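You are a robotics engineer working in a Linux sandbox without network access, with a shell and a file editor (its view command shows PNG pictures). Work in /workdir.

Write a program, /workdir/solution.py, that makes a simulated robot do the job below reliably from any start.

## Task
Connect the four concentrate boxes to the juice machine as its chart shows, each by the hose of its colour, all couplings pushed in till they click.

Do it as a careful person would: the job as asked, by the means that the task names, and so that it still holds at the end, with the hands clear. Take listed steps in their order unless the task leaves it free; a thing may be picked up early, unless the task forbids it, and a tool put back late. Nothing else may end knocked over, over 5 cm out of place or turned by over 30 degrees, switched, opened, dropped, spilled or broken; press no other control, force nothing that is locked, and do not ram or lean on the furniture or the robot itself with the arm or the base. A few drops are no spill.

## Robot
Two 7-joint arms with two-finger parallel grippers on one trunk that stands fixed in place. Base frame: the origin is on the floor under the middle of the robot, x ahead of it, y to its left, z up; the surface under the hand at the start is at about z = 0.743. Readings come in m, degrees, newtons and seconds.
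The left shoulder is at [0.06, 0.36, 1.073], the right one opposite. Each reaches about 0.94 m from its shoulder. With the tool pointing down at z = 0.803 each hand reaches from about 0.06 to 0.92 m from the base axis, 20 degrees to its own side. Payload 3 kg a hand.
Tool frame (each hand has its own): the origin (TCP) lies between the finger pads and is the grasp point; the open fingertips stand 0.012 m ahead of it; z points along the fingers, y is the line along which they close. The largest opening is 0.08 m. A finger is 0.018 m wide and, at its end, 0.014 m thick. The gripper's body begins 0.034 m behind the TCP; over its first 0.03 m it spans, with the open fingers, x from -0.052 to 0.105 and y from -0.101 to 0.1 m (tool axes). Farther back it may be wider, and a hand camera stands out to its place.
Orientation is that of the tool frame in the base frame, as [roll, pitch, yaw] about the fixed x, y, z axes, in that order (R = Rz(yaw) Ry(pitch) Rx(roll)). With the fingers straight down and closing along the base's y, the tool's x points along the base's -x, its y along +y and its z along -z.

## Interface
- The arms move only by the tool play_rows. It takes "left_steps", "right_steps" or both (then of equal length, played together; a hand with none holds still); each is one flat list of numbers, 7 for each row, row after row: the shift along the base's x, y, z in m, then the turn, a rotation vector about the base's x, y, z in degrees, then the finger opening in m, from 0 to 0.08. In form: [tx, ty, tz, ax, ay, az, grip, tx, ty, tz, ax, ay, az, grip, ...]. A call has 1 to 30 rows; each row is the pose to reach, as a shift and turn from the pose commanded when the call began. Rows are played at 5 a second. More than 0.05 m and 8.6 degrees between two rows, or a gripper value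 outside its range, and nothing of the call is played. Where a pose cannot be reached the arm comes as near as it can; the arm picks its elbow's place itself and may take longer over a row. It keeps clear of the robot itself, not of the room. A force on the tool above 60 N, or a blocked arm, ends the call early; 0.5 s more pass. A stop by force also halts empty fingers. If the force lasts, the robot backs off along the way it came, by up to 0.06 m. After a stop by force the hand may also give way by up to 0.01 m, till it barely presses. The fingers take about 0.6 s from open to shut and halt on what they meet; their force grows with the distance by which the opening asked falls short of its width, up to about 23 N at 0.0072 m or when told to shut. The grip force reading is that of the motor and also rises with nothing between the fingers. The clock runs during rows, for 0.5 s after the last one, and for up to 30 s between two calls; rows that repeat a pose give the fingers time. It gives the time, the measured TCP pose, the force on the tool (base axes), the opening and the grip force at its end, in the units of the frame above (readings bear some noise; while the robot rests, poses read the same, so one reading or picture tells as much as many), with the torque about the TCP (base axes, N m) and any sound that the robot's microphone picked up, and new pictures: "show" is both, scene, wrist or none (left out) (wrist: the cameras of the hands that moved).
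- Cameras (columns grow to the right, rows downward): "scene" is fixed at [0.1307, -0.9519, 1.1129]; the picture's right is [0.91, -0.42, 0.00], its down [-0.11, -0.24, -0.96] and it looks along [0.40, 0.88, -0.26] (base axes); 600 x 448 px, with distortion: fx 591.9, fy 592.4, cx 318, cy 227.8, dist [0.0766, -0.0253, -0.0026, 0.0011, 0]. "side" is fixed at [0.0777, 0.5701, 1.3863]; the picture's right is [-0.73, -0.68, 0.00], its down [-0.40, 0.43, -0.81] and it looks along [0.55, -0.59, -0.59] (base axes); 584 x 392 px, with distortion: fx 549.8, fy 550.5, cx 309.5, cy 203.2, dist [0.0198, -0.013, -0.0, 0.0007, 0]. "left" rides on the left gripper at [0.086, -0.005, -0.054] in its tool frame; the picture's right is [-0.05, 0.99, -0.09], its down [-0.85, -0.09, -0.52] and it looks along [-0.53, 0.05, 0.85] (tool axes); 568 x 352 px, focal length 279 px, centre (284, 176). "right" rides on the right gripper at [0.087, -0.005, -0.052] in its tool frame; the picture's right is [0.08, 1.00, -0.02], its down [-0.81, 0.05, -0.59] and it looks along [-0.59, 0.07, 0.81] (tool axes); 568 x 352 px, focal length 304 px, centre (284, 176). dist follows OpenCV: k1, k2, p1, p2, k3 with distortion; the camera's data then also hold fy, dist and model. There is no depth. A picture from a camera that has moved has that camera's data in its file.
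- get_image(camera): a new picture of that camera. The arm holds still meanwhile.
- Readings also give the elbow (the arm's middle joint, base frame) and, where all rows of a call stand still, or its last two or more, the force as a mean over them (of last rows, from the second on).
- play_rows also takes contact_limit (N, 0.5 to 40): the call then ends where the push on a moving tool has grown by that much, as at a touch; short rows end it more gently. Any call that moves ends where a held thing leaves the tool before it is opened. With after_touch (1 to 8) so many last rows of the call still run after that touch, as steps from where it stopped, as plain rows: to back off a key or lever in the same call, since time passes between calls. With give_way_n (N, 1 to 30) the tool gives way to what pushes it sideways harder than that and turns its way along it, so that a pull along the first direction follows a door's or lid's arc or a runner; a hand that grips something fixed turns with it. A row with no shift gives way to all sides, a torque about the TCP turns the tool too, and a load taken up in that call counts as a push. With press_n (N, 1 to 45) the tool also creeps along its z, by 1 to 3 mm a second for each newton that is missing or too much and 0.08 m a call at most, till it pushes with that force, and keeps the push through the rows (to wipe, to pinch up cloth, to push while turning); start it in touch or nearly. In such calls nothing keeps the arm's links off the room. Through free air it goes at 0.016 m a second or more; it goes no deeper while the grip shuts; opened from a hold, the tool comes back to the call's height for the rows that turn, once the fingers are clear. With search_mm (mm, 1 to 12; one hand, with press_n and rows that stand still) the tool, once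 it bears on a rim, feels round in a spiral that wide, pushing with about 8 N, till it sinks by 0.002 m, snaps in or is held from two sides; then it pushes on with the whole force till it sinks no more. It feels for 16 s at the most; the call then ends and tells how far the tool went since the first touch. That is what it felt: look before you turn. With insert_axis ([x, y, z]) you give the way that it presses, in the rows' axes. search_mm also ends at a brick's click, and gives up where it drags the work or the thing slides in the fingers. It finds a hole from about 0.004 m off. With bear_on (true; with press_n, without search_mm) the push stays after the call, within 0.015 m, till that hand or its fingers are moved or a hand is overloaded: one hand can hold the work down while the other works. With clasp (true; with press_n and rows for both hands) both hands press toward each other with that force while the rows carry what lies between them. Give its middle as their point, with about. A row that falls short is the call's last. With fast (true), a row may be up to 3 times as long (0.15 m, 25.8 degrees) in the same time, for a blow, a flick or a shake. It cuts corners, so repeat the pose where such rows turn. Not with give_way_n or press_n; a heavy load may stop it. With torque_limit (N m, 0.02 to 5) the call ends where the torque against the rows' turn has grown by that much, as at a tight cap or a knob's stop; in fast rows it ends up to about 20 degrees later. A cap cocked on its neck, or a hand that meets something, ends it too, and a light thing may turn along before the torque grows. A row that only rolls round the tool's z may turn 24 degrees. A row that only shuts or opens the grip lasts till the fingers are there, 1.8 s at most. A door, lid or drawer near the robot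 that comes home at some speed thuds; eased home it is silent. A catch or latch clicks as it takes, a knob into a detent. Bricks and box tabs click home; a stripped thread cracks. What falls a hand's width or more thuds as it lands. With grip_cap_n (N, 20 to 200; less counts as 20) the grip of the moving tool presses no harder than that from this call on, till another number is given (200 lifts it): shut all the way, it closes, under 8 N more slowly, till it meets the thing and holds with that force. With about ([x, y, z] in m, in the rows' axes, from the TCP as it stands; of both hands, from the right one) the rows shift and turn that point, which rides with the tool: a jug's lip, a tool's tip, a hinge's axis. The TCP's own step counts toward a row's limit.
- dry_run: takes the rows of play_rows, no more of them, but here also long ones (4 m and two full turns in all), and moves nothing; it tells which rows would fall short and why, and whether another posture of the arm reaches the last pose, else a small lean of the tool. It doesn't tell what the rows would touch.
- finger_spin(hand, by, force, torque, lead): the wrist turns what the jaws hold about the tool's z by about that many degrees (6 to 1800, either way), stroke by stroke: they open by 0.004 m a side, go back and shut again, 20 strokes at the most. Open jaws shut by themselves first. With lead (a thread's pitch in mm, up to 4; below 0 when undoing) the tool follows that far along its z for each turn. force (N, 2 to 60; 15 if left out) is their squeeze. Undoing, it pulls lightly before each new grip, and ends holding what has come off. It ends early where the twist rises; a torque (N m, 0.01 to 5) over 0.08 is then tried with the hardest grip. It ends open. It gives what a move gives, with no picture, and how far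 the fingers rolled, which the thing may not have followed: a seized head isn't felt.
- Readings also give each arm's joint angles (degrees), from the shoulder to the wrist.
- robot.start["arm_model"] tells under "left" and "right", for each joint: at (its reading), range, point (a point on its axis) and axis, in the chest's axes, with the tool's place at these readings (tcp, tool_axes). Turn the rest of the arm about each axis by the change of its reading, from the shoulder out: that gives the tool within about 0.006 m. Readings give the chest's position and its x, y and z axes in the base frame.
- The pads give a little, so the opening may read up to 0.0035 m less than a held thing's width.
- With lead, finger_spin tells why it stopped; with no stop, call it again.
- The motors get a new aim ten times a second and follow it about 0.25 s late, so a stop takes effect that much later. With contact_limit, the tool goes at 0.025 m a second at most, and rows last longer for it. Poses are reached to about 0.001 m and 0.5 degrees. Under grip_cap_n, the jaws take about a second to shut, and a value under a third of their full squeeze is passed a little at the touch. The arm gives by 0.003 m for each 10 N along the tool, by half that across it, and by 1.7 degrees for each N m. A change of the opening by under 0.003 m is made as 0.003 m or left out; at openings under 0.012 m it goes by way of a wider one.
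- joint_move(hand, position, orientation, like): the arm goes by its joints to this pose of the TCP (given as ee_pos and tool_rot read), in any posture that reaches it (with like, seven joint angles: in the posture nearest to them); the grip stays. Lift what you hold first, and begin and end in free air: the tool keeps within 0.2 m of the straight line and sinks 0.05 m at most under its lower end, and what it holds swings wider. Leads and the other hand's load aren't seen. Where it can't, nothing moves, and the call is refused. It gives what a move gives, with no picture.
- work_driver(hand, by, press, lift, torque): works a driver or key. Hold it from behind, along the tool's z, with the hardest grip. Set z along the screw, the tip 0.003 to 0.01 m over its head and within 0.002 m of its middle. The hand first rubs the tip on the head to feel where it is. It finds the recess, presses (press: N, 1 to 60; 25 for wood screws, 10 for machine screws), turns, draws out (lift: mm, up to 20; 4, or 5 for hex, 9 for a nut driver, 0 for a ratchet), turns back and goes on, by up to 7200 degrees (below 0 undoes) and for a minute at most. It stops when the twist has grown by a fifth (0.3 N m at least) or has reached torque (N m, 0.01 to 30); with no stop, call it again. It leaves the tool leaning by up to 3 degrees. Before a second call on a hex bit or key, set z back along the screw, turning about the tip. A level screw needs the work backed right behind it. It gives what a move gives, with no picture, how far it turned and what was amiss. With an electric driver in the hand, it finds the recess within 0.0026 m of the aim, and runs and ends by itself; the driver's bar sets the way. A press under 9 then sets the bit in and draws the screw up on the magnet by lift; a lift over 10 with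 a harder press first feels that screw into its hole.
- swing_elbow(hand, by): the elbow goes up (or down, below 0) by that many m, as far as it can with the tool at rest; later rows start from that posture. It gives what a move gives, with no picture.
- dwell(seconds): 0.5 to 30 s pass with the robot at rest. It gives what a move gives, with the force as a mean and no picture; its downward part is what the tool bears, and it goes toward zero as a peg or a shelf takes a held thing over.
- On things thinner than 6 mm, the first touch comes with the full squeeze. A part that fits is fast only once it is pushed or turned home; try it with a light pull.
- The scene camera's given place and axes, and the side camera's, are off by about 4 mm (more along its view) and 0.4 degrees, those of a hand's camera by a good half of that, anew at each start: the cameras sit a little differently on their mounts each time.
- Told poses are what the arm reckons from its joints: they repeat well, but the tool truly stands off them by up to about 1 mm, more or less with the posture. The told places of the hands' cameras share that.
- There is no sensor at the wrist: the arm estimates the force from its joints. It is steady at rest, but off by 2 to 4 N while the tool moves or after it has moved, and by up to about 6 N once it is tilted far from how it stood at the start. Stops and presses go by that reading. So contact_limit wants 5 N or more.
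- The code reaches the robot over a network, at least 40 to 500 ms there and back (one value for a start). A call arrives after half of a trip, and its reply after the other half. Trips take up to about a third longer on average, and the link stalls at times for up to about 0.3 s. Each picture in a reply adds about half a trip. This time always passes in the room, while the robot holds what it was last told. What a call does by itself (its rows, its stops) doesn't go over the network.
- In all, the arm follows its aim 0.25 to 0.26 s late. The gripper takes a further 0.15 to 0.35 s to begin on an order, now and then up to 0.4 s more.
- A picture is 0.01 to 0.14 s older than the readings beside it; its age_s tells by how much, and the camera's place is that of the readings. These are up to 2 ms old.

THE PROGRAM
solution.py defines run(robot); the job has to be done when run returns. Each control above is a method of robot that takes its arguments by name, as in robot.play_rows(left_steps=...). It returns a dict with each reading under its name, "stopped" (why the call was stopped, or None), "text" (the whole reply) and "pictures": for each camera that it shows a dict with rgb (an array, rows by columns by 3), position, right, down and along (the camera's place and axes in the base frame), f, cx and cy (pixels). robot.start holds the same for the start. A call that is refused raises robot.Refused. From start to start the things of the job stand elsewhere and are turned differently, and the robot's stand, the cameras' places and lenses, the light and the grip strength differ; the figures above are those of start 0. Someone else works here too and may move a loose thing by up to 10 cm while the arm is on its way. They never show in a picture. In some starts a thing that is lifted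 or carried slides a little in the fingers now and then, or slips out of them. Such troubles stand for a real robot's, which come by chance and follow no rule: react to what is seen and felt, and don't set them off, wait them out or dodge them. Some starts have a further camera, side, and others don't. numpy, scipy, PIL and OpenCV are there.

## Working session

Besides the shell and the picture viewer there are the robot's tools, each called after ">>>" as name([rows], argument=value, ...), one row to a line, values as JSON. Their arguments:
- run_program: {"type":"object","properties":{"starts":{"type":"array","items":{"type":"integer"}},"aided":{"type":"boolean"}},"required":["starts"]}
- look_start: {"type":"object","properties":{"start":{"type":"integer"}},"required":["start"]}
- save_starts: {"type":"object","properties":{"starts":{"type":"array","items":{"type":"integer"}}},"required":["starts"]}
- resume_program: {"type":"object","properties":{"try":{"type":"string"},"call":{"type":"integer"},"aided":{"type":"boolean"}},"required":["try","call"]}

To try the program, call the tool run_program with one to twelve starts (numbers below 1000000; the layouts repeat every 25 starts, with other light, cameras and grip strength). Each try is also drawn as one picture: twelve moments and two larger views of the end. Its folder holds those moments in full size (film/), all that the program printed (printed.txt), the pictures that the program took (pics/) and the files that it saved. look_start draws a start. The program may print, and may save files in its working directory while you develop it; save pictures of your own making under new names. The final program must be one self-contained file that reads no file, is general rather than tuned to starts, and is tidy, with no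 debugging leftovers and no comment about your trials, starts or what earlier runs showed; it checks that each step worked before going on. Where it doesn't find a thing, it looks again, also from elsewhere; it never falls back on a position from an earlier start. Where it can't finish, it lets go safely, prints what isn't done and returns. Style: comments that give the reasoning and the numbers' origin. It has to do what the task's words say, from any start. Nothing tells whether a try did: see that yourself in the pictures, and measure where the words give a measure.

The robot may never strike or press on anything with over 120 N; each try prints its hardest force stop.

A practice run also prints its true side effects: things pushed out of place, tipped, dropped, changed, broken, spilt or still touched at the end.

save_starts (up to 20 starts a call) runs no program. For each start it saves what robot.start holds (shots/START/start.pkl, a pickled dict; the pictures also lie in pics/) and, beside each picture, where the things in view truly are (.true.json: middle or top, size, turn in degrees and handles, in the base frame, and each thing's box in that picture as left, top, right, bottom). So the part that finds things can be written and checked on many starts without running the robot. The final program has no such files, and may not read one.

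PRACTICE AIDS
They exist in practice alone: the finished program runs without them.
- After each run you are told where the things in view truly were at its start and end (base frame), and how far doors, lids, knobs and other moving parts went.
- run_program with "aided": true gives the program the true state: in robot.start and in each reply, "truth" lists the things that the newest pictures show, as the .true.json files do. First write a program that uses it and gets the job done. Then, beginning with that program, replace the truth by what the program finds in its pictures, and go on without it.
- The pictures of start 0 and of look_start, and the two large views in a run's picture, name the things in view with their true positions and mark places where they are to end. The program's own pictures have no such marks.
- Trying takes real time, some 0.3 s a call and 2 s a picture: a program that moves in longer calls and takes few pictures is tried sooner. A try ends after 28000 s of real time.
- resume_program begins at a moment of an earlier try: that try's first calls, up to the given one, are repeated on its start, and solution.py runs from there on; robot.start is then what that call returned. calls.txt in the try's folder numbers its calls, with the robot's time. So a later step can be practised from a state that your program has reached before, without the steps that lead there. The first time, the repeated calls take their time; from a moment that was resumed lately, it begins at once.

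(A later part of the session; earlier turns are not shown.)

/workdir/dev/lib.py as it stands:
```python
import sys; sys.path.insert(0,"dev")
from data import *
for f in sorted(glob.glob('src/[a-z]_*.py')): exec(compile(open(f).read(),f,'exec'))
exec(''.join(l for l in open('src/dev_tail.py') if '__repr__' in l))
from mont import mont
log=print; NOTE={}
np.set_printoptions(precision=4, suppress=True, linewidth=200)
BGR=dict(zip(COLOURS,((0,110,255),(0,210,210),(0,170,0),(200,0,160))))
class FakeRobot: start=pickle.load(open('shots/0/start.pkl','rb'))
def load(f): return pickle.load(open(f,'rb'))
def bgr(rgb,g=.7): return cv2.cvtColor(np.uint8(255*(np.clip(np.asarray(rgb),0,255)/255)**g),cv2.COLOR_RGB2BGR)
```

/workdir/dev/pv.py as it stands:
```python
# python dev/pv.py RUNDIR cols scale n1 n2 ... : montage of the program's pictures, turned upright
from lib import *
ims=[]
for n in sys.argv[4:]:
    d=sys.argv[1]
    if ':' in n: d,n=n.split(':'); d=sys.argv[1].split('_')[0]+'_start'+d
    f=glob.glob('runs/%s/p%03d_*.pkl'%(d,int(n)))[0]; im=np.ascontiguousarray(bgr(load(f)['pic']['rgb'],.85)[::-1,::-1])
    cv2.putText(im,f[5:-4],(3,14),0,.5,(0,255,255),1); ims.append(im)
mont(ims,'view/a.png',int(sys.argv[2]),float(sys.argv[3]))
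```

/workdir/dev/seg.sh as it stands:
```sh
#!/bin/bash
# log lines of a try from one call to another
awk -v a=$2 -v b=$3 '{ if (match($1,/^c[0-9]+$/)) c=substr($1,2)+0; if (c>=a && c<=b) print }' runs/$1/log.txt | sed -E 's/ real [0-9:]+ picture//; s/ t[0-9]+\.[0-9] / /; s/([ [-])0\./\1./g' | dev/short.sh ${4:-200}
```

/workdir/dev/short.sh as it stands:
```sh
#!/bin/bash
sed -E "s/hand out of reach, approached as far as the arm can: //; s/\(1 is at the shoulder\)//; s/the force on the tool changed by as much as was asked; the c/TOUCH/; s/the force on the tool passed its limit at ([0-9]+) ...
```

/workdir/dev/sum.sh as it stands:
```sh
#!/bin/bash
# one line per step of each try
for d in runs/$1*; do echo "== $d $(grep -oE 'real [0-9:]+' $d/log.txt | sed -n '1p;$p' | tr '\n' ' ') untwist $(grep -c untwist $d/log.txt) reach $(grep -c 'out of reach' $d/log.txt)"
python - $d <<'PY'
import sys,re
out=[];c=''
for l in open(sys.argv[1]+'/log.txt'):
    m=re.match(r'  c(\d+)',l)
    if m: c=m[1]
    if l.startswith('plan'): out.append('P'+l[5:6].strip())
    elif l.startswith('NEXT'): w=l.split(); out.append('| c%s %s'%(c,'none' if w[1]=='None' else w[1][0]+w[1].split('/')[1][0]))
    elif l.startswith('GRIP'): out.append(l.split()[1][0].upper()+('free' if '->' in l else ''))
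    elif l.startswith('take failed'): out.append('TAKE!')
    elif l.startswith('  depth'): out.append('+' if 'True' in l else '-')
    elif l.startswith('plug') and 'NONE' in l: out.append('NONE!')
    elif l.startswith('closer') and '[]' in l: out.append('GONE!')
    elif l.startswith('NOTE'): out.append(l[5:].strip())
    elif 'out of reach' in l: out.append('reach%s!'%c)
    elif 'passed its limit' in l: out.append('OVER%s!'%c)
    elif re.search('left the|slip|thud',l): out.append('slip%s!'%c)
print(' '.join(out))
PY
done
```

```bash
cd /workdir; dev/sum.sh 026; cat dev/top.py | head -50; cat dev/t25.py | head -60
```

```text
== runs/026_start401 real 15:16:46 real 15:50:50  untwist 7 reach 0
Po Py Pg Po | c63 ob L - - NONE! | c91 ob L - - + | c114 om Lfree | c128 om R - + | c147 pb Rfree | c161 yb Rfree | c175 pb Rfree TAKE! Pg Pg | c206 pb Rfree | c220 pb Rfree | c235 pb R - + | c257 pm GONE! | c265 pm Rfree | c279 pm R - + | c301 gb R - - + | c324 gm Rfree | c339 gm L - + | c359 ym R - + | c379 none | c385 none | c391 none | c397 none
== runs/026_start406 real 15:16:47 real 15:27:55  untwist 4 reach 0
Po Pp Po Py Pg Py | c106 gb Lfree | c121 pb R - + | c143 pm Rfree unseen {purple/box} | c156 pb Lfree TAKE!
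== runs/026_start413 real 15:18:06 real 15:50:02  untwist 2 reach 0
Pg Pp Po Pp Po Py Po Po Po | c95 ob Lfree | c109 ob L - + | c131 om Rfree | c145 om R - + | c165 yb Rfree | c180 pb Rfree | c195 yb R - + | c216 ym Lfree | c230 ym Lfree | c244 ym R - + | c264 gb R - + | c287 gm Rfree | c301 gm R + | c320 pb Rfree | c334 pb R - + | c356 pm Lfree | c370 pm R - + unseen {purple/machine} | c390 pm GONE!
== runs/026_start415 real 15:16:46 real 15:42:54  untwist 3 reach 0
Po Py Pg Pp | c51 yb Rfree | c65 yb R + | c86 ym Rfree | c100 ym Rfree | c114 ym Rfree | c128 ym R + | c147 ob L + | c168 om Lfree | c182 om Lfree | c196 om R + | c214 pb Rfree hooked | c230 pb Rfree | c244 pb R + | c264 pm R + | c282 gb L + | c304 gm Rfree | c318 gm R +
== runs/026_start416 real 15:17:11 real 16:15:29  untwist 7 reach 0
Po Py Po Py Pg Pp Pg Po Po Pg P | c108 yb R - + | c130 ym Lfree TAKE! Pg P | c151 ym Rfree | c165 ym Lfree TAKE! P | c180 ym Lfree | c194 ym R - - - regrip NONE! P | c223 ym Rfree | c237 ym R - - - NONE! P | c266 ym R - - - regrip NONE! P | c294 pb R - + | c315 pm Lfree | c329 pm R - + | c349 ob L - + | c371 om Rfree | c385 om Rfree | c400 om R - - - regrip + | c426 ym Rfree | c440 ym R - - - NONE! P | c465 ym R - - - NONE! P | c490 ym R - - - NONE! P | c515 ym Rfree | c529 ym R - - - regrip NONE! P | c556 ym Rfree | c570 ym R - - - NONE! P | c595 gm R - + | c615 none P | c621 none P | c628 none P | c634 none
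== runs/026_start502 real 15:17:36 real 15:37:02  untwist 5 reach 0
Po Py Pg Pp | c51 ob L - + | c72 om Lfree | c86 om R - + | c105 pb R + | c126 pm Lfree | c140 pm R - + | c161 yb R + | c182 ym Rfree | c196 ym R - + | c217 gb R + | c238 gm R - +
== runs/026_start503 real 15:17:47 real 15:46:13  untwist 2 reach 0
Pg Py | c32 gb R - - + | c56 gm L - - + | c77 yb Lfree TAKE! | c90 yb Lfree TAKE! | c103 yb Lfree TAKE! | c116 yb Lfree TAKE! | c129 yb Lfree TAKE! | c142 yb Lfree TAKE! | c155 yb Lfree TAKE! | c169 yb Rfree | c184 ob Lfree | c198 ob L - - + | c221 om Lfree | c235 om L - + | c256 pb R - + | c278 pm Lfree | c292 pm R - + | c312 ym Rfree TAKE! | c326 ym Rfree TAKE! | c340 ym Rfree TAKE! | c354 ym Lfree slip367! slip367! | c369 none | c375 none | c381 none | c387 none
== runs/026_start504 real 15:17:25 real 15:39:41  untwist 3 reach 0
Po Py Pp | c49 yb Lfree | c63 yb R - + | c85 ym Rfree | c99 ym R - + | c119 ob L - - + | c142 om Lfree | c156 om L - + | c177 pb Rfree | c191 pb R - + | c213 pm Lfree | c227 pm L - + | c246 gb L - + | c268 gm L - +
== runs/026_start507 real 15:16:59 real 15:41:30  untwist 7 reach 0
Pg Py | c35 pb Rfree | c50 ob Lfree | c64 ob L - + | c86 om Lfree | c100 om L - + | c121 yb R TAKE! Pp | c147 pb R - + | c169 pm Rfree | c183 pm L - + | c202 yb R - + | c224 ym R - - NONE! | c249 ym R TAKE! | c263 ym Lfree | c277 ym R - + | c298 gb R - + | c320 gm L - +
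== runs/026_start509 real 15:17:24 real 16:01:20  untwist 6 reach 0
Pg Pp Po Py | c52 pb R TAKE! | c67 pb R - - - NONE! | c96 pb R - OVER110! - - regrip NONE! half {purple/box} | c126 pb R NONE! slip137! | c145 pb R - - - regrip OVER165! - regrip NONE! | c183 pb R - - - regrip NONE! half {purple/box} | c212 pb R NONE! | c232 pb R - OVER245! - OVER246! - regrip NONE! half {purple/box} | c261 ob L - - OVER275! - NONE! | c289 ob L - + | c310 om Lfree | c324 om L - + | c344 yb R - + | c367 ym Lfree | c381 ym R - + | c400 gb R - + | c423 gm L - + | c444 pm Lfree | c458 pm R - + | c478 pb R - - OVER492! - NONE! | c505 pb R - +
== runs/026_start511 real 15:18:04 real 15:36:22  untwist 4 reach 0
Po Py Pg | c47 ob Lfree | c61 ob L + | c82 om R + | c100 pb R + | c121 pm Lfree | c136 pm R - + | c157 yb R - + | c179 ym R + | c199 gb Rfree | c213 gb L + | c233 gm L +
== runs/026_start514 real 15:18:07 real 16:02:02  untwist 4 reach 0
Po Py Pg Py Po Py Pp | c81 pb Rfree | c95 pb Rfree | c109 gb Rfree | c123 pb Rfree | c138 pb R - - + | c161 pm Rfree | c175 pm R - - + | c197 ob L - - + | c220 om Lfree | c234 om L - - + | c256 gb Lfree | c270 gb R - - OVER285! + | c293 gm Rfree TAKE! | c306 gm Rfree TAKE! | c319 gm Rfree TAKE! | c332 gm Lfree | c347 gm Lfree TAKE! | c360 gm Lfree TAKE! | c373 gm Lfree TAKE! | c386 gm Lfree | c400 yb Rfree | c414 yb R - - NONE! Py | c450 yb R - - NONE! | c476 yb R - - + | c498 ym R - - + | c520 gm L - +
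# python dev/top.py RUNDIR first last [cols] : rectified overviews before each step, with the grips
from lib import *
import re,os
d='runs/'+sys.argv[1]; L=open(d+'/log.txt').read().split('\n'); pics=[]; st=[]
for l in L:
    m=re.search(r'picture (p\d+_\w+)',l)
    if m: pics.append(m[1])
    if l.startswith('NEXT'): st.append([pics[-2:],l])
    if l.startswith('GRIP'): st[-1][1]=' '.join(st[-1][1].split()[:2])+l[4:]
st.append([pics[-2:],'NEXT end'])
S=float(os.environ.get('S',.0028)); ims=[]
xs,ys=-steps(-.03,.42,S),-steps(-.6,.6,S); G=grid(xs,ys,.008); px=lambda x,y:(int((.6-y)/S),int((.03-x)/S))
for n,(ps,l) in list(enumerate(st))[int(sys.argv[2]):int(sys.argv[3])+1]:
    P=[load(f'{d}/{p}.pkl') for p in ps]; fr=Frame(*P[0]['note']['machine']); V=[View(p['pic'],fr,p['note']['casts'][q[5:]]) for p,q in zip(P,ps)]
    im=np.ascontiguousarray(bgr(np.where((G[...,1]>0)[...,None],V[0].read(G),V[1].read(G)),.85))
    q=[tuple(map(float,m)) for m in re.findall(r'\((\S+) (\S+) \S+ h',l)]
    if q: cv2.circle(im,px(*q[0]),6,(0,0,255),1)
    if len(q)>1: cv2.arrowedLine(im,px(*q[0]),px(*q[1]),(0,0,255),1)
    cv2.putText(im,'%d %s'%(n,' '.join(l.split()[1:3])),(3,im.shape[0]-4),0,.42,(0,255,255),1); ims.append(im)
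mont(ims,'view/a.png',int(sys.argv[4]) if len(sys.argv)>4 else 3,1)
# python dev/t25.py RUNDIR:stage[:end] ... : what is seen and planned at a stage
from replay import *
ims=[]; S=.0012
for a in sys.argv[1:]:
    run,n,*e=a.split(':'); s=stages(run)[int(n)]; b=bench_at(s); V=b.overview()
    xs,ys=-steps(-.1,.40,S),-steps(-.6,.6,S); G=grid(xs,ys,.008); px=lambda p:(int((.6-p[1])/S),int((.1-p[0])/S))
    im=np.ascontiguousarray(bgr(np.where((G[...,1]>0)[...,None],V[0].read(G),V[1].read(G)),.85))
    if e: end=[x for x in ENDS if x.colour[0]+x.goal[0]==e[0]][0]; g=plug_grip(b,end,[]) or freeing_grip(b,end,[])
    else: end,g=next_move(b,{e:[] for e in ENDS})
    print(a,end,g,'hidden',b.hidden)
    for c in b.loose.values(): cv2.circle(im,px(c.world([.03,0,0])),2,(255,255,0),-1)
    if end:
        for p in b.hose(end)[::2]: cv2.circle(im,px(p),1,(0,0,255),-1)
    if g:
        cv2.circle(im,px(g.pose.at),8,(0,0,255),1)
        if g.set_down: cv2.arrowedLine(im,px(g.pose.at),px(g.set_down.at),(0,0,255),1)
    ims.append(im)
mont(ims,'view/a.png',1,1)
```

View /workdir/start0/pics/000_side.png

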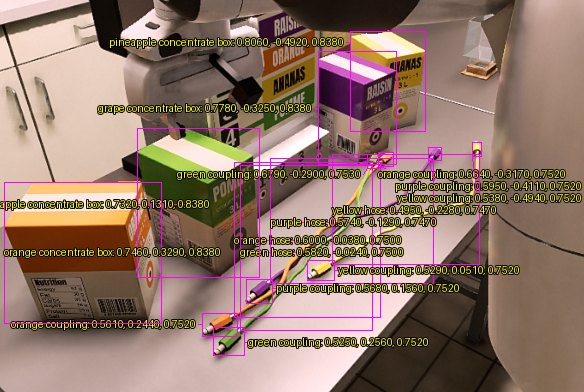

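```bash
cd /workdir; grep -E '^(boxes|plan|NEXT|ports|couplings yellow)' runs/026_start401/log.txt | cut -c1-220 | awk 'NR<16 || /boxes|plan/ || NR>52'; python dev/top.py 026_start401 3 17 3
```

```text
ports {'orange': np.int64(1), 'yellow': np.int64(2), 'green': np.int64(3), 'purple': np.int64(0)}
boxes 0.93 h90 0.025 0.427 40 | 0.92 h142 0.031 0.211 15 | 0.92 h332 0.048 -0.227 -1 | 0.90 h105 0.032 -0.397 38
plan orange z8* n32 > 0.080 0.495 1 ; green z8* n15 > 0.065 0.229 1
plan yellow z17 n31 > 0.080 -0.332 2
boxes 0.93 h89 0.071 0.459 17 | 0.93 h141 0.032 0.212 15 | 0.89 h332 0.048 -0.227 0 | 0.92 h105 0.076 -0.339 -3
plan green z8* n15 > 0.066 0.229 1 ; orange z8* n14 > 0.082 0.483 1
boxes 0.88 h89 0.071 0.459 17 | 0.85 h145 0.071 0.221 6 | 0.87 h332 0.048 -0.227 -1 | 0.92 h105 0.076 -0.338 -3
plan orange z8* n14 > 0.082 0.483 1
boxes 0.90 h87 0.083 0.471 0 | 0.90 h145 0.071 0.221 6 | 0.89 h332 0.048 -0.226 0 | 0.92 h105 0.076 -0.338 -3
couplings yellow ['0.91 -0.248 -0.248 -105', '0.82 -0.230 0.306 105', '0.57 -0.222 -0.142 -105']
NEXT orange/box left (-0.124 0.258 0.0132 h-55 t5) -> (-0.124 0.358 0.0132 h-106 t5)
boxes 0.89 h88 0.081 0.461 0 | 0.88 h145 0.070 0.222 6 | 0.88 h332 0.047 -0.227 -1 | 0.92 h105 0.075 -0.338 -3
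couplings yellow ['0.91 -0.248 -0.248 -105', '0.83 -0.232 0.306 105', '0.56 -0.222 -0.140 -105']
NEXT orange/box left (-0.111 0.224 0.0155 h60 t30)
couplings yellow ['0.91 -0.248 -0.248 -105', '0.84 -0.230 0.306 105', '0.58 -0.222 -0.140 -105']
boxes 0.88 h86 0.082 0.463 -2 | 0.85 h145 0.070 0.222 6 | 0.83 h332 0.047 -0.227 -1 | 0.91 h105 0.075 -0.338 -3
plan green z8* n7 > 0.074 0.228 1
boxes 0.89 h86 0.082 0.464 -2 | 0.89 h145 0.074 0.224 4 | 0.90 h332 0.046 -0.227 -1 | 0.91 h105 0.075 -0.338 -3
plan green z8* n6 > 0.076 0.229 1
boxes 0.87 h86 0.082 0.463 -2 | 0.85 h145 0.074 0.224 3 | 0.86 h332 0.047 -0.227 0 | 0.92 h105 0.074 -0.338 -3
boxes 0.90 h86 0.082 0.463 -2 | 0.91 h145 0.075 0.224 3 | 0.86 h331 0.056 -0.227 1 | 0.91 h105 0.075 -0.339 -3
boxes 0.88 h86 0.082 0.463 -2 | 0.86 h145 0.079 0.227 0 | 0.88 h332 0.055 -0.227 1 | 0.92 h105 0.075 -0.339 -3
couplings yellow ['0.94 -0.224 -0.348 -60', '0.53 -0.154 -0.020 0', '0.52 0.044 -0.014 -15']
NEXT None None
boxes 0.88 h86 0.082 0.464 -2 | 0.88 h145 0.079 0.227 0 | 0.87 h331 0.056 -0.227 1 | 0.92 h105 0.075 -0.339 -3
couplings yellow ['0.91 -0.226 -0.346 -60', '0.54 0.038 0.002 -15', '0.54 -0.200 -0.040 0']
NEXT None None
boxes 0.90 h86 0.082 0.463 -2 | 0.90 h144 0.079 0.227 0 | 0.81 h331 0.056 -0.227 1 | 0.91 h105 0.075 -0.338 -3
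couplings yellow ['0.92 -0.224 -0.348 -60', '0.56 -0.200 -0.040 0', '0.52 0.050 -0.004 -15']
NEXT None None
```

View /workdir/view/a.png

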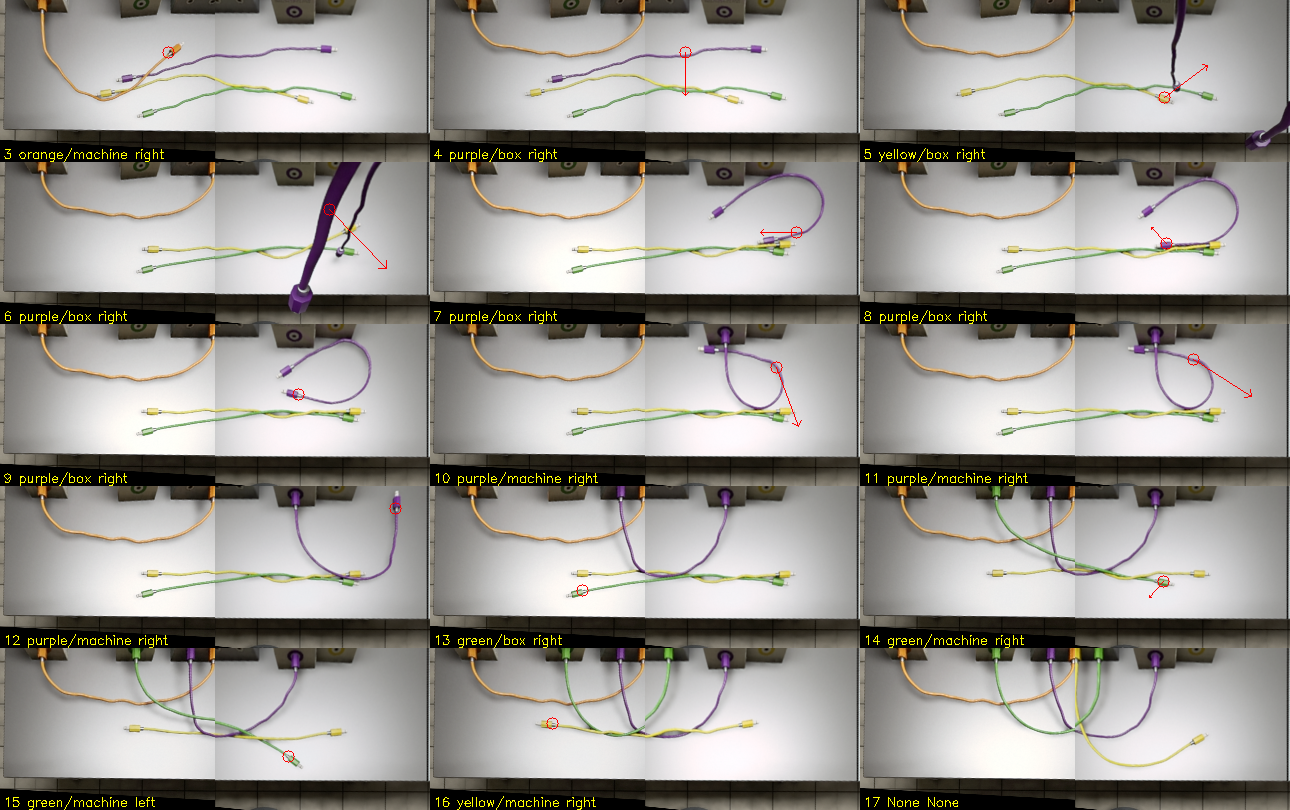

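```bash
cd /workdir; dev/seg.sh 026_start401 147 161 170 | grep -v couplings; echo; dev/seg.sh 026_start503 77 103 170 | grep -v couplings; grep GRIP runs/026_start503/log.txt; python dev/top.py 026_start503 2 19 3
```

```text
 c147 p031_right
 filled 1.00* .92* .00 .00 .00 .00 .00 .00
 hold 2.10 + 2.41 at 0 skew -40 of 52
 hold 3.04 + 1.29 at 20 skew 0 of 52
NEXT purple/box right (-.125 -.115 .0132 h96 t5) -> (-.260 -.135 .0132 h70 t5)
 c148 r [-.1245 -.1192 .2505] 96 0 0 F [-.3,-.6,.2] g .0798 J -16 2 49 -78 
 c148 l [-.3789 .6326 .465 ] -0 -0 0 F [-.1,2.5,.6] g .0801 J -15 -8 81 -25 
 c149 p032_right
 hold 2.10 + 2.42 at 0 skew -40 of 52
 hold 3.27 + 1.20 at 20 skew 0 of 52
GRIP right (-.118 -.115 .0132 h96 t5) -> (-.238 -.115 .0132 h72 t5)
 c150 r [-.1178 -.1209 .2501] 96 -0 -0 F [.2,.0,.1] g .0343 J -15 2 49 -78 
 c150 l [-.378 .6341 .4653] -0 0 -0 F [-1.4,.3,1.0] g .0801 J -16 -8 81 -26 
 c151 r [-.118 -.1145 .0386] 96 5 0 F [.6,.3,-.3] g .0343 J -7 21 24 -93 {cl11} 
 c152 r [-.1178 -.1145 .0132] 96 5 -0 F [-.2,.9,1.9] g .0343 J -5 22 21 -94 {cl7} 
 c153 r [-.1178 -.1146 .0133] 96 5 -0 F [.9,.3,1.5] g .0052 J -5 22 21 -94 
 c154 r [-.2399 -.1194 .1425] 73 -0 -0 F [1.3,-.2,.7] g .0052 J -16 1 27 -49 {cl11} 
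 c155 r [-.2377 -.1146 .0382] 73 5 0 F [1.1,.2,.1] g .0052 J -2 29 8 -73 {cl11} 
 c156 r [-.2372 -.1157 .0191] 73 5 -0 F [.8,.2,2.9] g .0052 J 0 30 6 -74 {cl7} TOUCH 
 c157 r [-.2375 -.1155 .0189] 73 5 -0 F [-.5,.6,3.9] g .0343 J 0 30 6 -73 
 c158 r [-.239 -.1205 .309 ] 73 0 0 F [.1,.2,-.9] g .0343 J -20 -7 56 -42 {cl11} 
 c159 l [-.2811 .2764 .4363] 0 -7 0 F [-.4,.2,.6] g .0801 J 14 6 83 13 
 c159 r [-.2805 -.2643 .4373] 0 -7 0 F [1.4,-.2,-.4] g .0801 J -16 -7 86 13 
 c160 p033_left
 c161 p034_right
 filled 1.00* .91* .00 .00 .00 .00 .00 .00
 hold .32 + 2.60 at 0 skew 0 of 52
NEXT yellow/box right (-.244 -.250 .0202 h75 t5) -> (-.154 -.330 .0202 h121 t5)

 c77 p017_right
 filled .00 .00 .00 .00 .98* .80* .00 .00
 hold 8.38 + 3.38 at 14 skew 40 of 52
 hold 8.56 + 3.14 at 16 skew 40 of 52
NEXT yellow/box left (-.085 -.035 .0154 h-38 t30) -> (-.295 -.115 .0154 h-107 t30)
 c78 l [-.1089 -.016 .2499] -38 -0 -0 F [-.3,-1.5,.5] g .0798 J 17 -11 67 10 
 c78 r [-.3357 -.441 .4586] 0 0 0 F [1.8,1.5,-1.5] g .0798 J -12 -6 81 -24 
 c79 p018_left
closer yellow/box ['0.90 -.071 -.198 -87']
 hold 6.01 + 2.91 at 16 skew 40 of 52
GRIP left (-.083 -.039 .0154 h-41 t30) -> (-.293 -.119 .0154 h-111 t30)
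 c80 l [-.1065 -.02 .2503] -41 0 -0 F [-.3,-.5,-.7] g .0587 J 17 -11 67 7 
 c80 r [-.3354 -.4406 .4589] 0 0 0 F [.9,1.3,-.7] g .0798 J -12 -6 81 -24 
 c81 l [-.0828 -.0383 .0398] -41 30 0 F [-.2,1.5,-.8] g .0587 J 3 -23 4 20 {cl11} 
 c82 l [-.0812 -.0393 .027 ] -41 30 -0 F [1.1,.3,1.7] g .0585 J 3 -22 3 20 {cl7} TOUCH 
take failed
 c83 l [-.0815 -.0392 .0272] -41 30 -0 F [1.4,.4,1.1] g .0585 J 3 -22 3 20 
 c84 l [-.1218 -.0197 .3077] -41 -1 -0 F [-.6,-.2,.0] g .0587 J 17 -10 74 7 {cl11} 
 c85 l [-.2621 .2757 .4743] 0 17 -0 F [-.6,.4,-.8] g .0798 J 10 -2 64 28 
 c85 r [-.2618 -.265 .4736] 0 17 -0 F [-1.1,1.7,-.1] g .0798 J 2 3 63 -6 
 c86 p019_left
 c87 p020_right
boxes .90 h81 .071 .390 -3 | .92 h138 .078 .239 0 | .95 h325 .050 -.216 3 | .91 h102 .068 -.426 4
 c88 l [-.281 .2745 .4376] -0 -7 0 F [-.3,-.2,-.9] g .0798 J 7 5 83 25 
 c88 r [-.281 -.2648 .4383] -0 -7 -0 F [1.4,.8,-.2] g .0798 J 3 0 84 -4 
 c89 p021_left
 c90 p022_right
 filled .00 .00 .00 .00 1.00* .88* .00 .00
 hold 8.50 + 25.86 at 26 skew -40 of 52
 hold 9.42 + 6.56 at 20 skew 40 of 52
 hold 9.97 + 3.38 at 14 skew 40 of 52
 hold 10.08 + 3.13 at 16 skew 40 of 52
NEXT yellow/box left (-.085 -.035 .0154 h-38 t30) -> (-.295 -.115 .0154 h-108 t30)
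 c91 l [-.1084 -.0165 .2498] -38 0 0 F [.3,-.2,.0] g .0798 J 15 -10 67 10 
 c91 r [-.3368 -.4401 .4579] 0 -0 0 F [.6,.9,.4] g .0798 J -12 -6 81 -25 
 c92 p023_left
closer yellow/box ['0.90 -.071 -.197 -87']
 hold 6.26 + 2.90 at 16 skew 40 of 52
GRIP left (-.083 -.038 .0154 h-38 t30) -> (-.293 -.118 .0154 h-108 t30)
 c93 l [-.1062 -.0198 .2499] -38 -0 -0 F [1.0,-1.6,.1] g .0587 J 15 -10 68 10 
 c93 r [-.3355 -.4413 .459 ] 0 0 0 F [-.4,1.4,.5] g .0798 J -12 -6 81 -25 
 c94 l [-.0829 -.0376 .0404] -38 30 0 F [-.1,1.8,-1.5] g .0587 J 0 -22 4 24 {cl11} 
 c95 l [-.0818 -.0384 .0272] -38 30 -1 F [1.2,1.0,1.6] g .0587 J 0 -22 3 24 {cl7} TOUCH 
take failed
 c96 l [-.0822 -.0388 .0271] -38 30 -0 F [1.7,1.3,2.4] g .0585 J 0 -22 3 24 
 c97 l [-.1211 -.02 .3084] -38 -0 0 F [-1.5,-1.2,-.5] g .0587 J 15 -9 74 10 {cl11} 
 c98 l [-.2616 .2743 .4742] -0 17 0 F [-1.0,1.3,-.7] g .0798 J 9 -3 64 29 
 c98 r [-.2623 -.2648 .4748] -0 17 0 F [.1,-.1,-.8] g .0798 J 2 3 63 -6 
 c99 p024_left
 c100 p025_right
boxes .90 h81 .071 .390 -3 | .93 h137 .079 .239 0 | .95 h325 .050 -.217 3 | .91 h102 .068 -.426 4
 c101 l [-.2811 .276 .4376] 0 -7 0 F [-.1,-.5,.9] g .0798 J 5 5 83 25 
 c101 r [-.2811 -.265 .4369] 0 -7 0 F [1.0,.9,.2] g .0798 J 3 1 84 -5 
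 c102 p026_left
 c103 p027_right
 filled .00 .00 .00 .00 1.00* .94* .00 .00
 hold 8.86 + 23.94 at 26 skew -40 of 52
 hold 9.44 + 6.56 at 20 skew 40 of 52
 hold 11.47 + 3.37 at 14 skew 40 of 52
 hold 11.58 + 3.13 at 16 skew 40 of 52
NEXT yellow/box left (-.085 -.035 .0154 h-38 t30) -> (-.295 -.115 .0154 h-108 t30)
GRIP right (-0.316 0.135 0.0155 h120 t30)
GRIP left (-0.262 -0.193 0.0155 h-96 t30)
GRIP left (-0.083 -0.039 0.0154 h-41 t30) -> (-0.293 -0.119 0.0154 h-111 t30)
GRIP left (-0.083 -0.038 0.0154 h-38 t30) -> (-0.293 -0.118 0.0154 h-108 t30)
GRIP left (-0.083 -0.039 0.0154 h-39 t30) -> (-0.293 -0.119 0.0154 h-109 t30)
GRIP left (-0.082 -0.040 0.0154 h-38 t30) -> (-0.292 -0.120 0.0154 h-107 t30)
GRIP left (-0.082 -0.040 0.0154 h-38 t30) -> (-0.292 -0.120 0.0154 h-108 t30)
GRIP left (-0.082 -0.040 0.0154 h-38 t30) -> (-0.292 -0.120 0.0154 h-108 t30)
GRIP left (-0.089 -0.000 0.0154 h-42 t30) -> (-0.254 -0.220 0.0154 h-101 t30)
GRIP right (-0.065 0.064 0.0154 h30 t30) -> (-0.260 0.264 0.0154 h-8 t30)
GRIP left (-0.130 0.320 0.0132 h-84 t5) -> (-0.145 0.360 0.0132 h-110 t5)
GRIP left (-0.149 0.344 0.0155 h71 t30)
GRIP left (-0.138 -0.072 0.0202 h-55 t5) -> (-0.243 -0.072 0.0202 h-95 t5)
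GRIP left (-0.241 -0.064 0.0155 h-102 t30)
GRIP right (-0.162 -0.376 0.0155 h-87 t30)
GRIP left (-0.233 0.130 0.0132 h-112 t5) -> (-0.278 0.110 0.0132 h-103 t5)
GRIP right (-0.267 0.150 0.0155 h78 t30)
GRIP right (-0.216 0.203 0.0132 h-4 t5) -> (-0.426 0.343 0.0132 h131 t5)
GRIP right (-0.215 0.202 0.0132 h-4 t5) -> (-0.425 0.342 0.0132 h134 t5)
GRIP right (-0.254 0.208 0.0132 h-9 t5) -> (-0.464 0.348 0.0132 h137 t5)
GRIP left (-0.137 0.210 0.0132 h15 t5) -> (-0.242 0.110 0.0132 h-29 t5)
```

View /workdir/view/a.png

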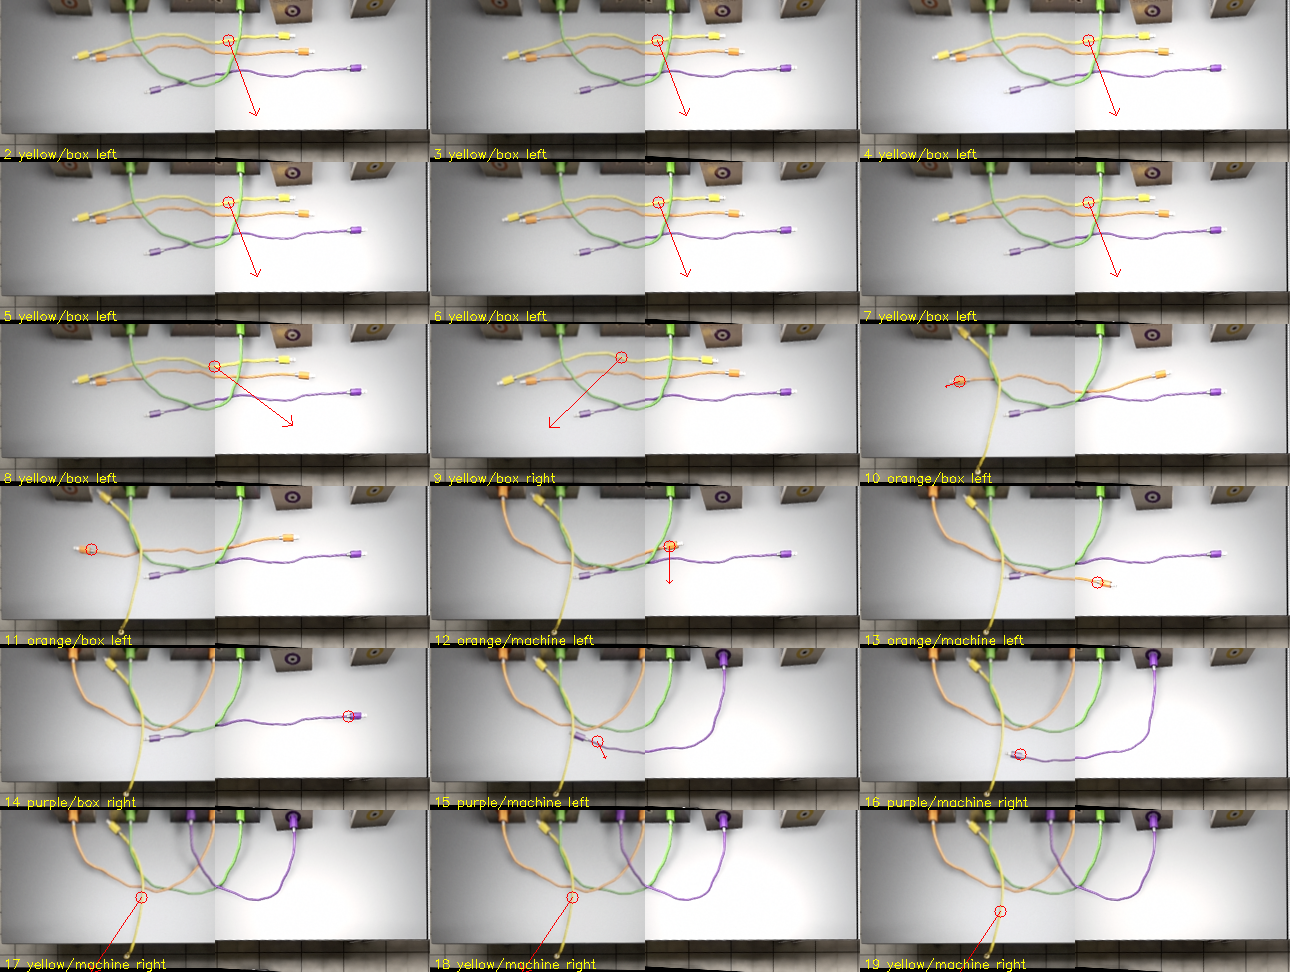

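```bash
cd /workdir; grep -E -A4 '^GRIP' runs/026_start514/log.txt | awk '/^GRIP/{n++} n>=11 && n<=18' | grep -E '^GRIP' ; for r in 514 507 509 416 503; do echo == $r; grep -B2 'take failed' runs/026_start$r/log.txt | grep -v -e '^--' -e failed | sed -E 's/ t[0-9]+\.[0-9] / /; s/([ [-])0\./\1./g' | dev/short.sh 130 | tail -12 | awk 'NR%2==0'; done; python dev/top.py 026_start514 9 20 3
```

```text
GRIP left (-0.199 0.149 0.0202 h-90 t5) -> (-0.274 0.149 0.0202 h-73 t5)
GRIP right (-0.269 0.142 0.0155 h108 t30)
GRIP right (-0.194 -0.221 0.0202 h99 t5) -> (-0.284 -0.201 0.0202 h80 t5)
GRIP right (-0.194 -0.221 0.0202 h99 t5) -> (-0.284 -0.201 0.0202 h80 t5)
GRIP right (-0.194 -0.221 0.0202 h99 t5) -> (-0.284 -0.201 0.0202 h80 t5)
GRIP left (-0.199 -0.185 0.0132 h-84 t5) -> (-0.274 -0.145 0.0132 h-100 t5)
GRIP left (-0.274 -0.189 0.0202 h-101 t5) -> (-0.244 -0.209 0.0202 h-95 t5)
GRIP left (-0.274 -0.189 0.0202 h-101 t5) -> (-0.244 -0.209 0.0202 h-95 t5)
== 514
 c298 r [-.194 -.2201 .0309] 99 5 -0 F [-3.0,1.4,6.0] g .0337 J -32 59 23 -135 {cl7} TOUCH 
 c311 r [-.1932 -.2214 .031 ] 99 5 0 F [.1,1.7,.6] g .034 J -28 54 21 -131 {cl7} TOUCH 
 c324 r [-.194 -.2207 .0309] 99 5 0 F [-.6,1.8,.9] g .0337 J -25 52 20 -130 {cl7} TOUCH 
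 c352 l [-.2732 -.1893 .0296] -102 5 -0 F [.1,3.0,-.2] g .0337 J 12 -10 37 -38 {cl7} TOUCH 
 c365 l [-.2735 -.1892 .0299] -102 5 -0 F [-1.9,3.4,1.4] g .034 J 15 -13 38 -36 {cl7} TOUCH 
 c378 l [-.2732 -.1886 .0294] -102 5 -0 F [-1.9,1.6,2.0] g .0347 J 17 -16 38 -34 {cl7} TOUCH 
== 507
 c129 r [-.2402 -.2862 .0154] -91 30 -0 F [.4,.0,.9] g .0198 J -45 0 18 106 
 c255 r [-.2376 .053 .0153] 73 30 -0 F [.9,1.1,1.8] g .0195 J 42 34 -7 -90 
== 509
 c59 r [-.1385 -.3775 .021 ] -68 30 -0 F [.8,.3,-1.0] g .0378 J -47 -32 2 107 {cl7} TOUCH 
== 416
 c135 l [-.2814 -.0132 .0297] -78 5 -0 F [2.2,1.0,1.9] g .0338 J 21 -21 31 -22 {cl7} TOUCH 
 c171 l [-.2421 .0025 .0313] -60 5 0 F [3.9,.5,19.9] g .0 J 25 -30 34 -2 
== 503
 c134 l [-.081 -.0402 .0278] -38 30 -0 F [1.9,.9,1.4] g .0585 J -2 -9 3 14 {cl7} TOUCH 
 c147 l [-.0808 -.0403 .0286] -37 31 -0 F [1.6,-.1,1.8] g .0585 J -3 -5 2 11 {cl7} TOUCH 
 c161 l [-.0889 -.0011 .0214] -43 30 -0 F [.1,.0,.7] g .0 J 2 1 -2 -3 
 c318 r [-.2152 .2032 .013 ] -4 5 -0 F [.3,-.8,.1] g .0 J 4 -15 27 61 
 c332 r [-.2145 .202 .0137] -4 5 0 F [.8,-.7,.5] g .0 J 5 -16 26 61 
 c346 r [-.2546 .2083 .0124] -9 5 -0 F [.4,-1.1,.9] g .0 J 4 -17 25 70 
```

View /workdir/view/a.png

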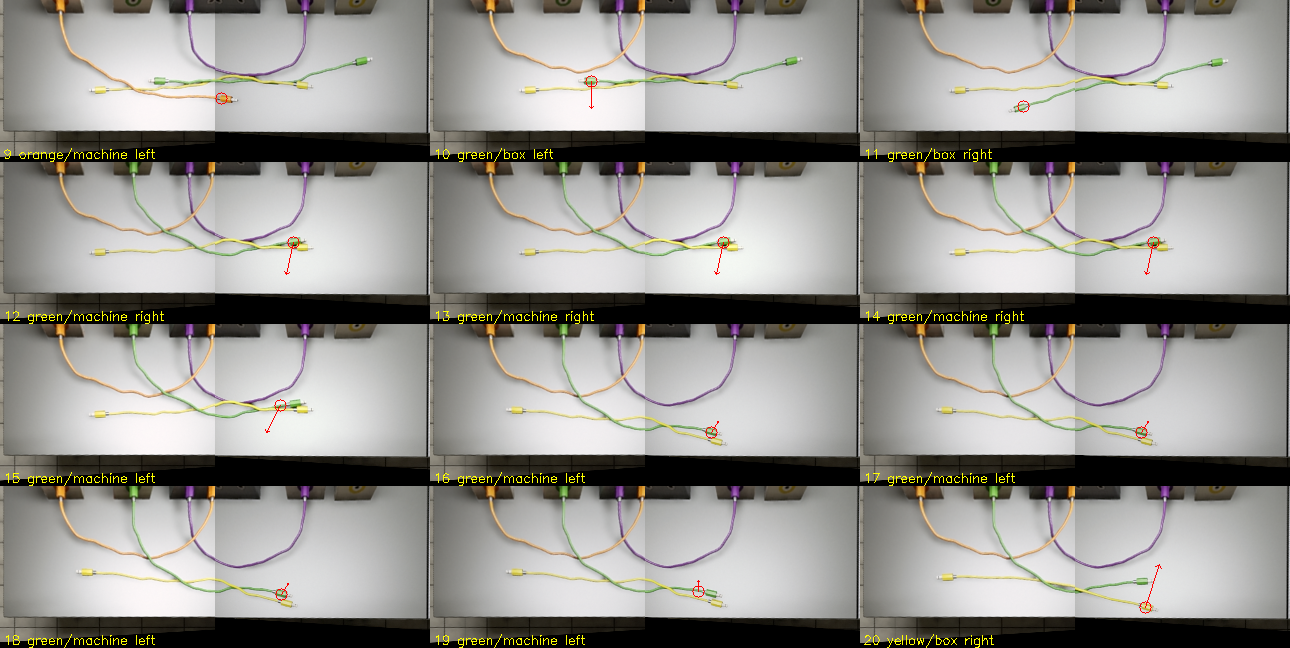

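```bash
cd /workdir; python dev/pv.py 026_start401 3 0.8 32 34 35; grep -E '^(boxes|plan|ports)' runs/026_start416/log.txt | cut -c1-200 | head -24; ls runs/026_start401 | grep -v pkl; ls runs/026_start401/film
```

```text
ports {'orange': np.int64(1), 'yellow': np.int64(2), 'green': np.int64(3), 'purple': np.int64(0)}
boxes 0.92 h82 -0.012 0.445 39 | 0.89 h115 0.069 0.254 -52 | 0.95 h333 0.016 -0.227 -23 | 0.90 h106 0.010 -0.399 -45
plan orange z8* n19 > 0.004 0.389 22 ; orange z8* n24 > 0.078 0.427 2
plan yellow z8* n37 > 0.079 -0.482 -1 ; purple z8* n23 > 0.076 -0.258 1
boxes 0.94 h79 0.002 0.397 14 | 0.89 h119 0.069 0.254 -52 | 0.95 h333 0.015 -0.228 -23 | 0.93 h105 0.057 -0.433 -26
plan orange z17 n23 > 0.081 0.434 1 ; green z17 n12 > 0.048 0.247 -40 ; green z17 n12 > 0.028 0.239 -27 ; green z8* n14 > 0.070 0.228 -16 ; green z17 n12 > 0.059 0.210 -2
plan yellow z8* n20 > 0.077 -0.471 -2 ; purple z8* n23 > 0.076 -0.259 1
boxes 0.91 h78 0.087 0.415 4 | 0.88 h117 0.068 0.253 -52 | 0.95 h333 0.016 -0.227 -23 | 0.90 h103 0.072 -0.457 0
plan green z8* n7 > 0.073 0.260 -57
plan purple z8* n23 > 0.076 -0.258 1
boxes 0.91 h78 0.087 0.415 4 | 0.87 h118 0.076 0.258 -57 | 0.95 h332 0.071 -0.236 -2 | 0.90 h103 0.072 -0.457 0
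plan green z8* n7 > 0.073 0.250 -52
boxes 0.90 h77 0.087 0.415 4 | 0.88 h117 0.078 0.251 -54 | 0.95 h332 0.071 -0.237 -2 | 0.90 h103 0.072 -0.458 0
plan orange z8* n7 > 0.083 0.407 9
boxes 0.92 h78 0.085 0.407 7 | 0.88 h123 0.078 0.251 -54 | 0.94 h332 0.071 -0.236 -2 | 0.89 h104 0.072 -0.457 0
plan orange z8* n8 > 0.090 0.416 1
boxes 0.89 h77 0.092 0.412 -1 | 0.87 h116 0.079 0.250 -54 | 0.94 h332 0.071 -0.236 -3 | 0.90 h103 0.072 -0.457 0
plan green z11* n7 > 0.082 0.258 -59
boxes 0.91 h77 0.091 0.411 -1 | 0.87 h118 0.084 0.255 -59 | 0.95 h332 0.071 -0.237 -3 | 0.89 h104 0.073 -0.458 0
plan 
boxes 0.90 h77 0.096 0.412 -1 | 0.86 h114 0.088 0.255 -59 | 0.94 h332 0.074 -0.236 -3 | 0.89 h104 0.076 -0.461 2
plan green z8* n7 > 0.092 0.262 -64
boxes 0.91 h77 0.094 0.412 -1 | 0.86 h121 0.093 0.261 -67 | 0.94 h332 0.074 -0.236 -2 | 0.90 h103 0.076 -0.461 2
plan 
calls.txt
film
film.png
log.txt
pics
printed.txt
solution.py
00_0s.png
01_51s.png
02_98s.png
03_135s.png
04_213s.png
05_322s.png
06_458s.png
07_647s.png
08_914s.png
09_1073s.png
10_1261s.png
11_1425s.png
```

View /workdir/view/a.png

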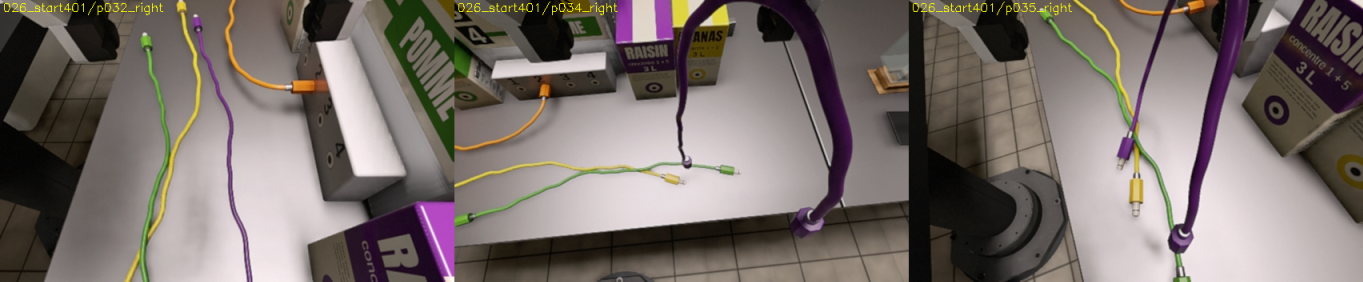

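```bash
cd /workdir; grep -h search_mm runs/0{19,25,26}_*/log.txt | sed -E 's/.*search_mm.: [0-9]+\}//; s/[0-9.]+/N/g; s/\[.IN.*//' | sort | uniq -c | sort -rn | head; grep -m3 -i search runs/026_start514/calls.txt | cut -c1-500; cat dev/t12.py; python dev/t12.py 026 | head -70
```

```text
     50  it sank and bears again, or is held from two sides; the comm ['the right tool went since the first touch: [N, -N, N]']
     29  it sank and bears again, or is held from two sides; the comm ['the right tool went since the first touch: [N, N, N]']
     24  it sank and bears again, or is held from two sides; the comm ['the left tool went since the first touch: [N, -N, N]']
     23  it sank and bears again, or is held from two sides; the comm ['the right tool went since the first touch: [N, -N, -N]']
     23  it sank and bears again, or is held from two sides; the comm ['the left tool went since the first touch: [N, N, N]']
     17  it sank and bears again, or is held from two sides; the comm ['the right tool went since the first touch: [N, N, -N]']
     16   ['the right tool went since the first touch: [N, N, N]']
     16   ['the left tool went since the first touch: [N, -N, N]']
     15   ['the right tool went since the first touch: [N, -N, N]']
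     14  it sank and bears again, or is held from two sides; the comm ['the left tool went since the first touch: [N, -N, -N]']
# one line per touch of a hole: first touch depth, then presses
import sys,glob,re,collections
import numpy as np
for d in sorted(glob.glob('runs/%s*'%sys.argv[1])):
    L=open(d+'/log.txt').read().split('\n'); cur=[]; out=[]
    num=lambda l:np.array([float(x) for x in re.search(r'\[(.*?)\]',l)[1].split()])
    for i,l in enumerate(L):
        if l.startswith('NEXT') and '/' in l: w=l.split()[1]; end=w[0]+w.split('/')[1][0]
        if l.startswith('  depth'):
            p=L[i-1]; v=num(l)
            if not cur: cur.append('%s%s t%d'%(end,'(%d)'%round(1000*float(l.split()[-1])) if end[1]=='b' and 'slack' in l else '',round(1000*(v[0]-num(p)[0]+num(L[i-2])[0])))); c=p.split()[0]
            k=('S' if 'sank' in p else 'f') if 'search' in p else 'w'
            cur.append('%s%d%s'%(k,round(v[0]*1000),'!' if 'True' in l else ''))
        if cur and l.startswith('plug'):
            if 'NONE' in l: cur.append('NONE@'+c)
            if len(sys.argv)<3 or len(cur)>3: out.append(' '.join(cur))
            cur=[]
    print(d[-3:],' | '.join(out))
401 ob(0) t0 f2 f2 NONE@c76 | ob(0) t4 S13 w18 w25! | om t7 S12 w18! | pb(11) t7 S13 w28! | pm t5 S12 w18! | gb(0) t7 f10 w21 w31! | gm t6 S12 w18! | ym t4 S10 w17!
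406 pb(2) t1 S13 w27!
413 ob(0) t5 f9 w15! | om t6 f12 w16! | yb(7) t10 S21 w26! | ym t3 S9 w13! | gb(0) t1 S8 w13! | gm t1 S15! | pb(6) t12 f18 w22! | pm t4 S9 w14!
415 yb(0) t2 S18! | ym t12 w16! | ob(0) t3 S16! | om t8 S17! | pb(5) t4 S20! | pm t10 w16! | gb(0) t11 w18! | gm t9 S14!
416 yb(6) t3 f10 w21! | ym t-2 f3 S32 w36 NONE@c205 | ym t0 f9 w34 w36 NONE@c248 | ym t-2 S28 w32 w36 NONE@c277 | pb(2) t4 S11 w23! | pm t2 S14 w23! | ob(0) t4 f8 w16! | om t5 S10 w19 w37 w12! | ym t-1 f8 w34 w36 NONE@c450 | ym t-1 f1 f14 w35 NONE@c475 | ym t-3 f5 w31 w36 NONE@c500 | ym t0 f4 S32 w36 NONE@c539 | ym t-1 f6 w33 w36 NONE@c580 | gm t3 f10 w19!
502 ob(0) t6 f11 w17! | om t3 S12 w18! | pb(7) t5 S23! | pm t4 S11 w17! | yb(3) t14 w21! | ym t-1 S11 w16! | gb(2) t6 S20! | gm t4 f10 w15!
503 gb(1) t3 S12 w18 w21! | gm t-1 S8 w12 w17! | ob(5) t3 f7 f11 w22! | om t-1 S10 w16! | pb(11) t3 S18 w29! | pm t-1 S11 w16!
504 yb(0) t-1 S8 w16! | ym t7 S15 w19! | ob(0) t-3 f4 w12 w17! | om t6 S11 w17! | pb(0) t-2 S8 w13! | pm t6 S11 w17! | gb(9) t8 S22 w30! | gm t2 S11 w17!
507 ob(9) t8 S30 w39! | om t8 S15 w20! | pb(3) t7 S13 w18! | pm t2 S13 w18! | yb(2) t-1 S7 w16! | ym t2 f5 f5 NONE@c235 | ym t1 S10 w15! | gb(0) t-1 S11 w17! | gm t5 S12 w17!
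509 pb(3) t-2 f6 w36 w38 NONE@c80 | pb(2) t-3 S7 w27 w34 NONE@c109 | pb(0) t-4 S21 w27 w29 w23 NONE@c157 | pb(0) t-1 S30 w31 w33 NONE@c195 | pb(0) t3 S15 w25 w28 NONE@c244 | ob(7) t0 f5 f15 w35 NONE@c273 | ob(4) t4 S15 w22! | om t3 S9 w16! | yb(0) t-3 S8 w18! | ym t5 f10 w16! | gb(0) t9 f18 w30! | gm t-4 S8 w15! | pm t1 S10 w17! | pb(0) t1 f4 f7 w24 NONE@c490 | pb(0) t-1 S11 w18!
511 ob(2) t12 S16! | om t8 S12! | pb(3) t1 S17! | pm t1 S12 w16! | yb(0) t-1 S13 w20! | ym t7 S12! | gb(4) t8 S18! | gm t-2 S14!
514 pb(4) t3 S15 w18 w22! | pm t3 S9 w13 w15! | ob(8) t11 S21 w25 w27! | om t1 S9 w13 w15! | gb(0) t3 S11 w15 w19! | yb(0) t3 f6 f7 NONE@c427 | yb(0) t-2 f-1 f-1 NONE@c462 | yb(0) t-2 S7 w13 w16! | ym t3 S9 w13 w15! | gm t4 S9 w14!
```

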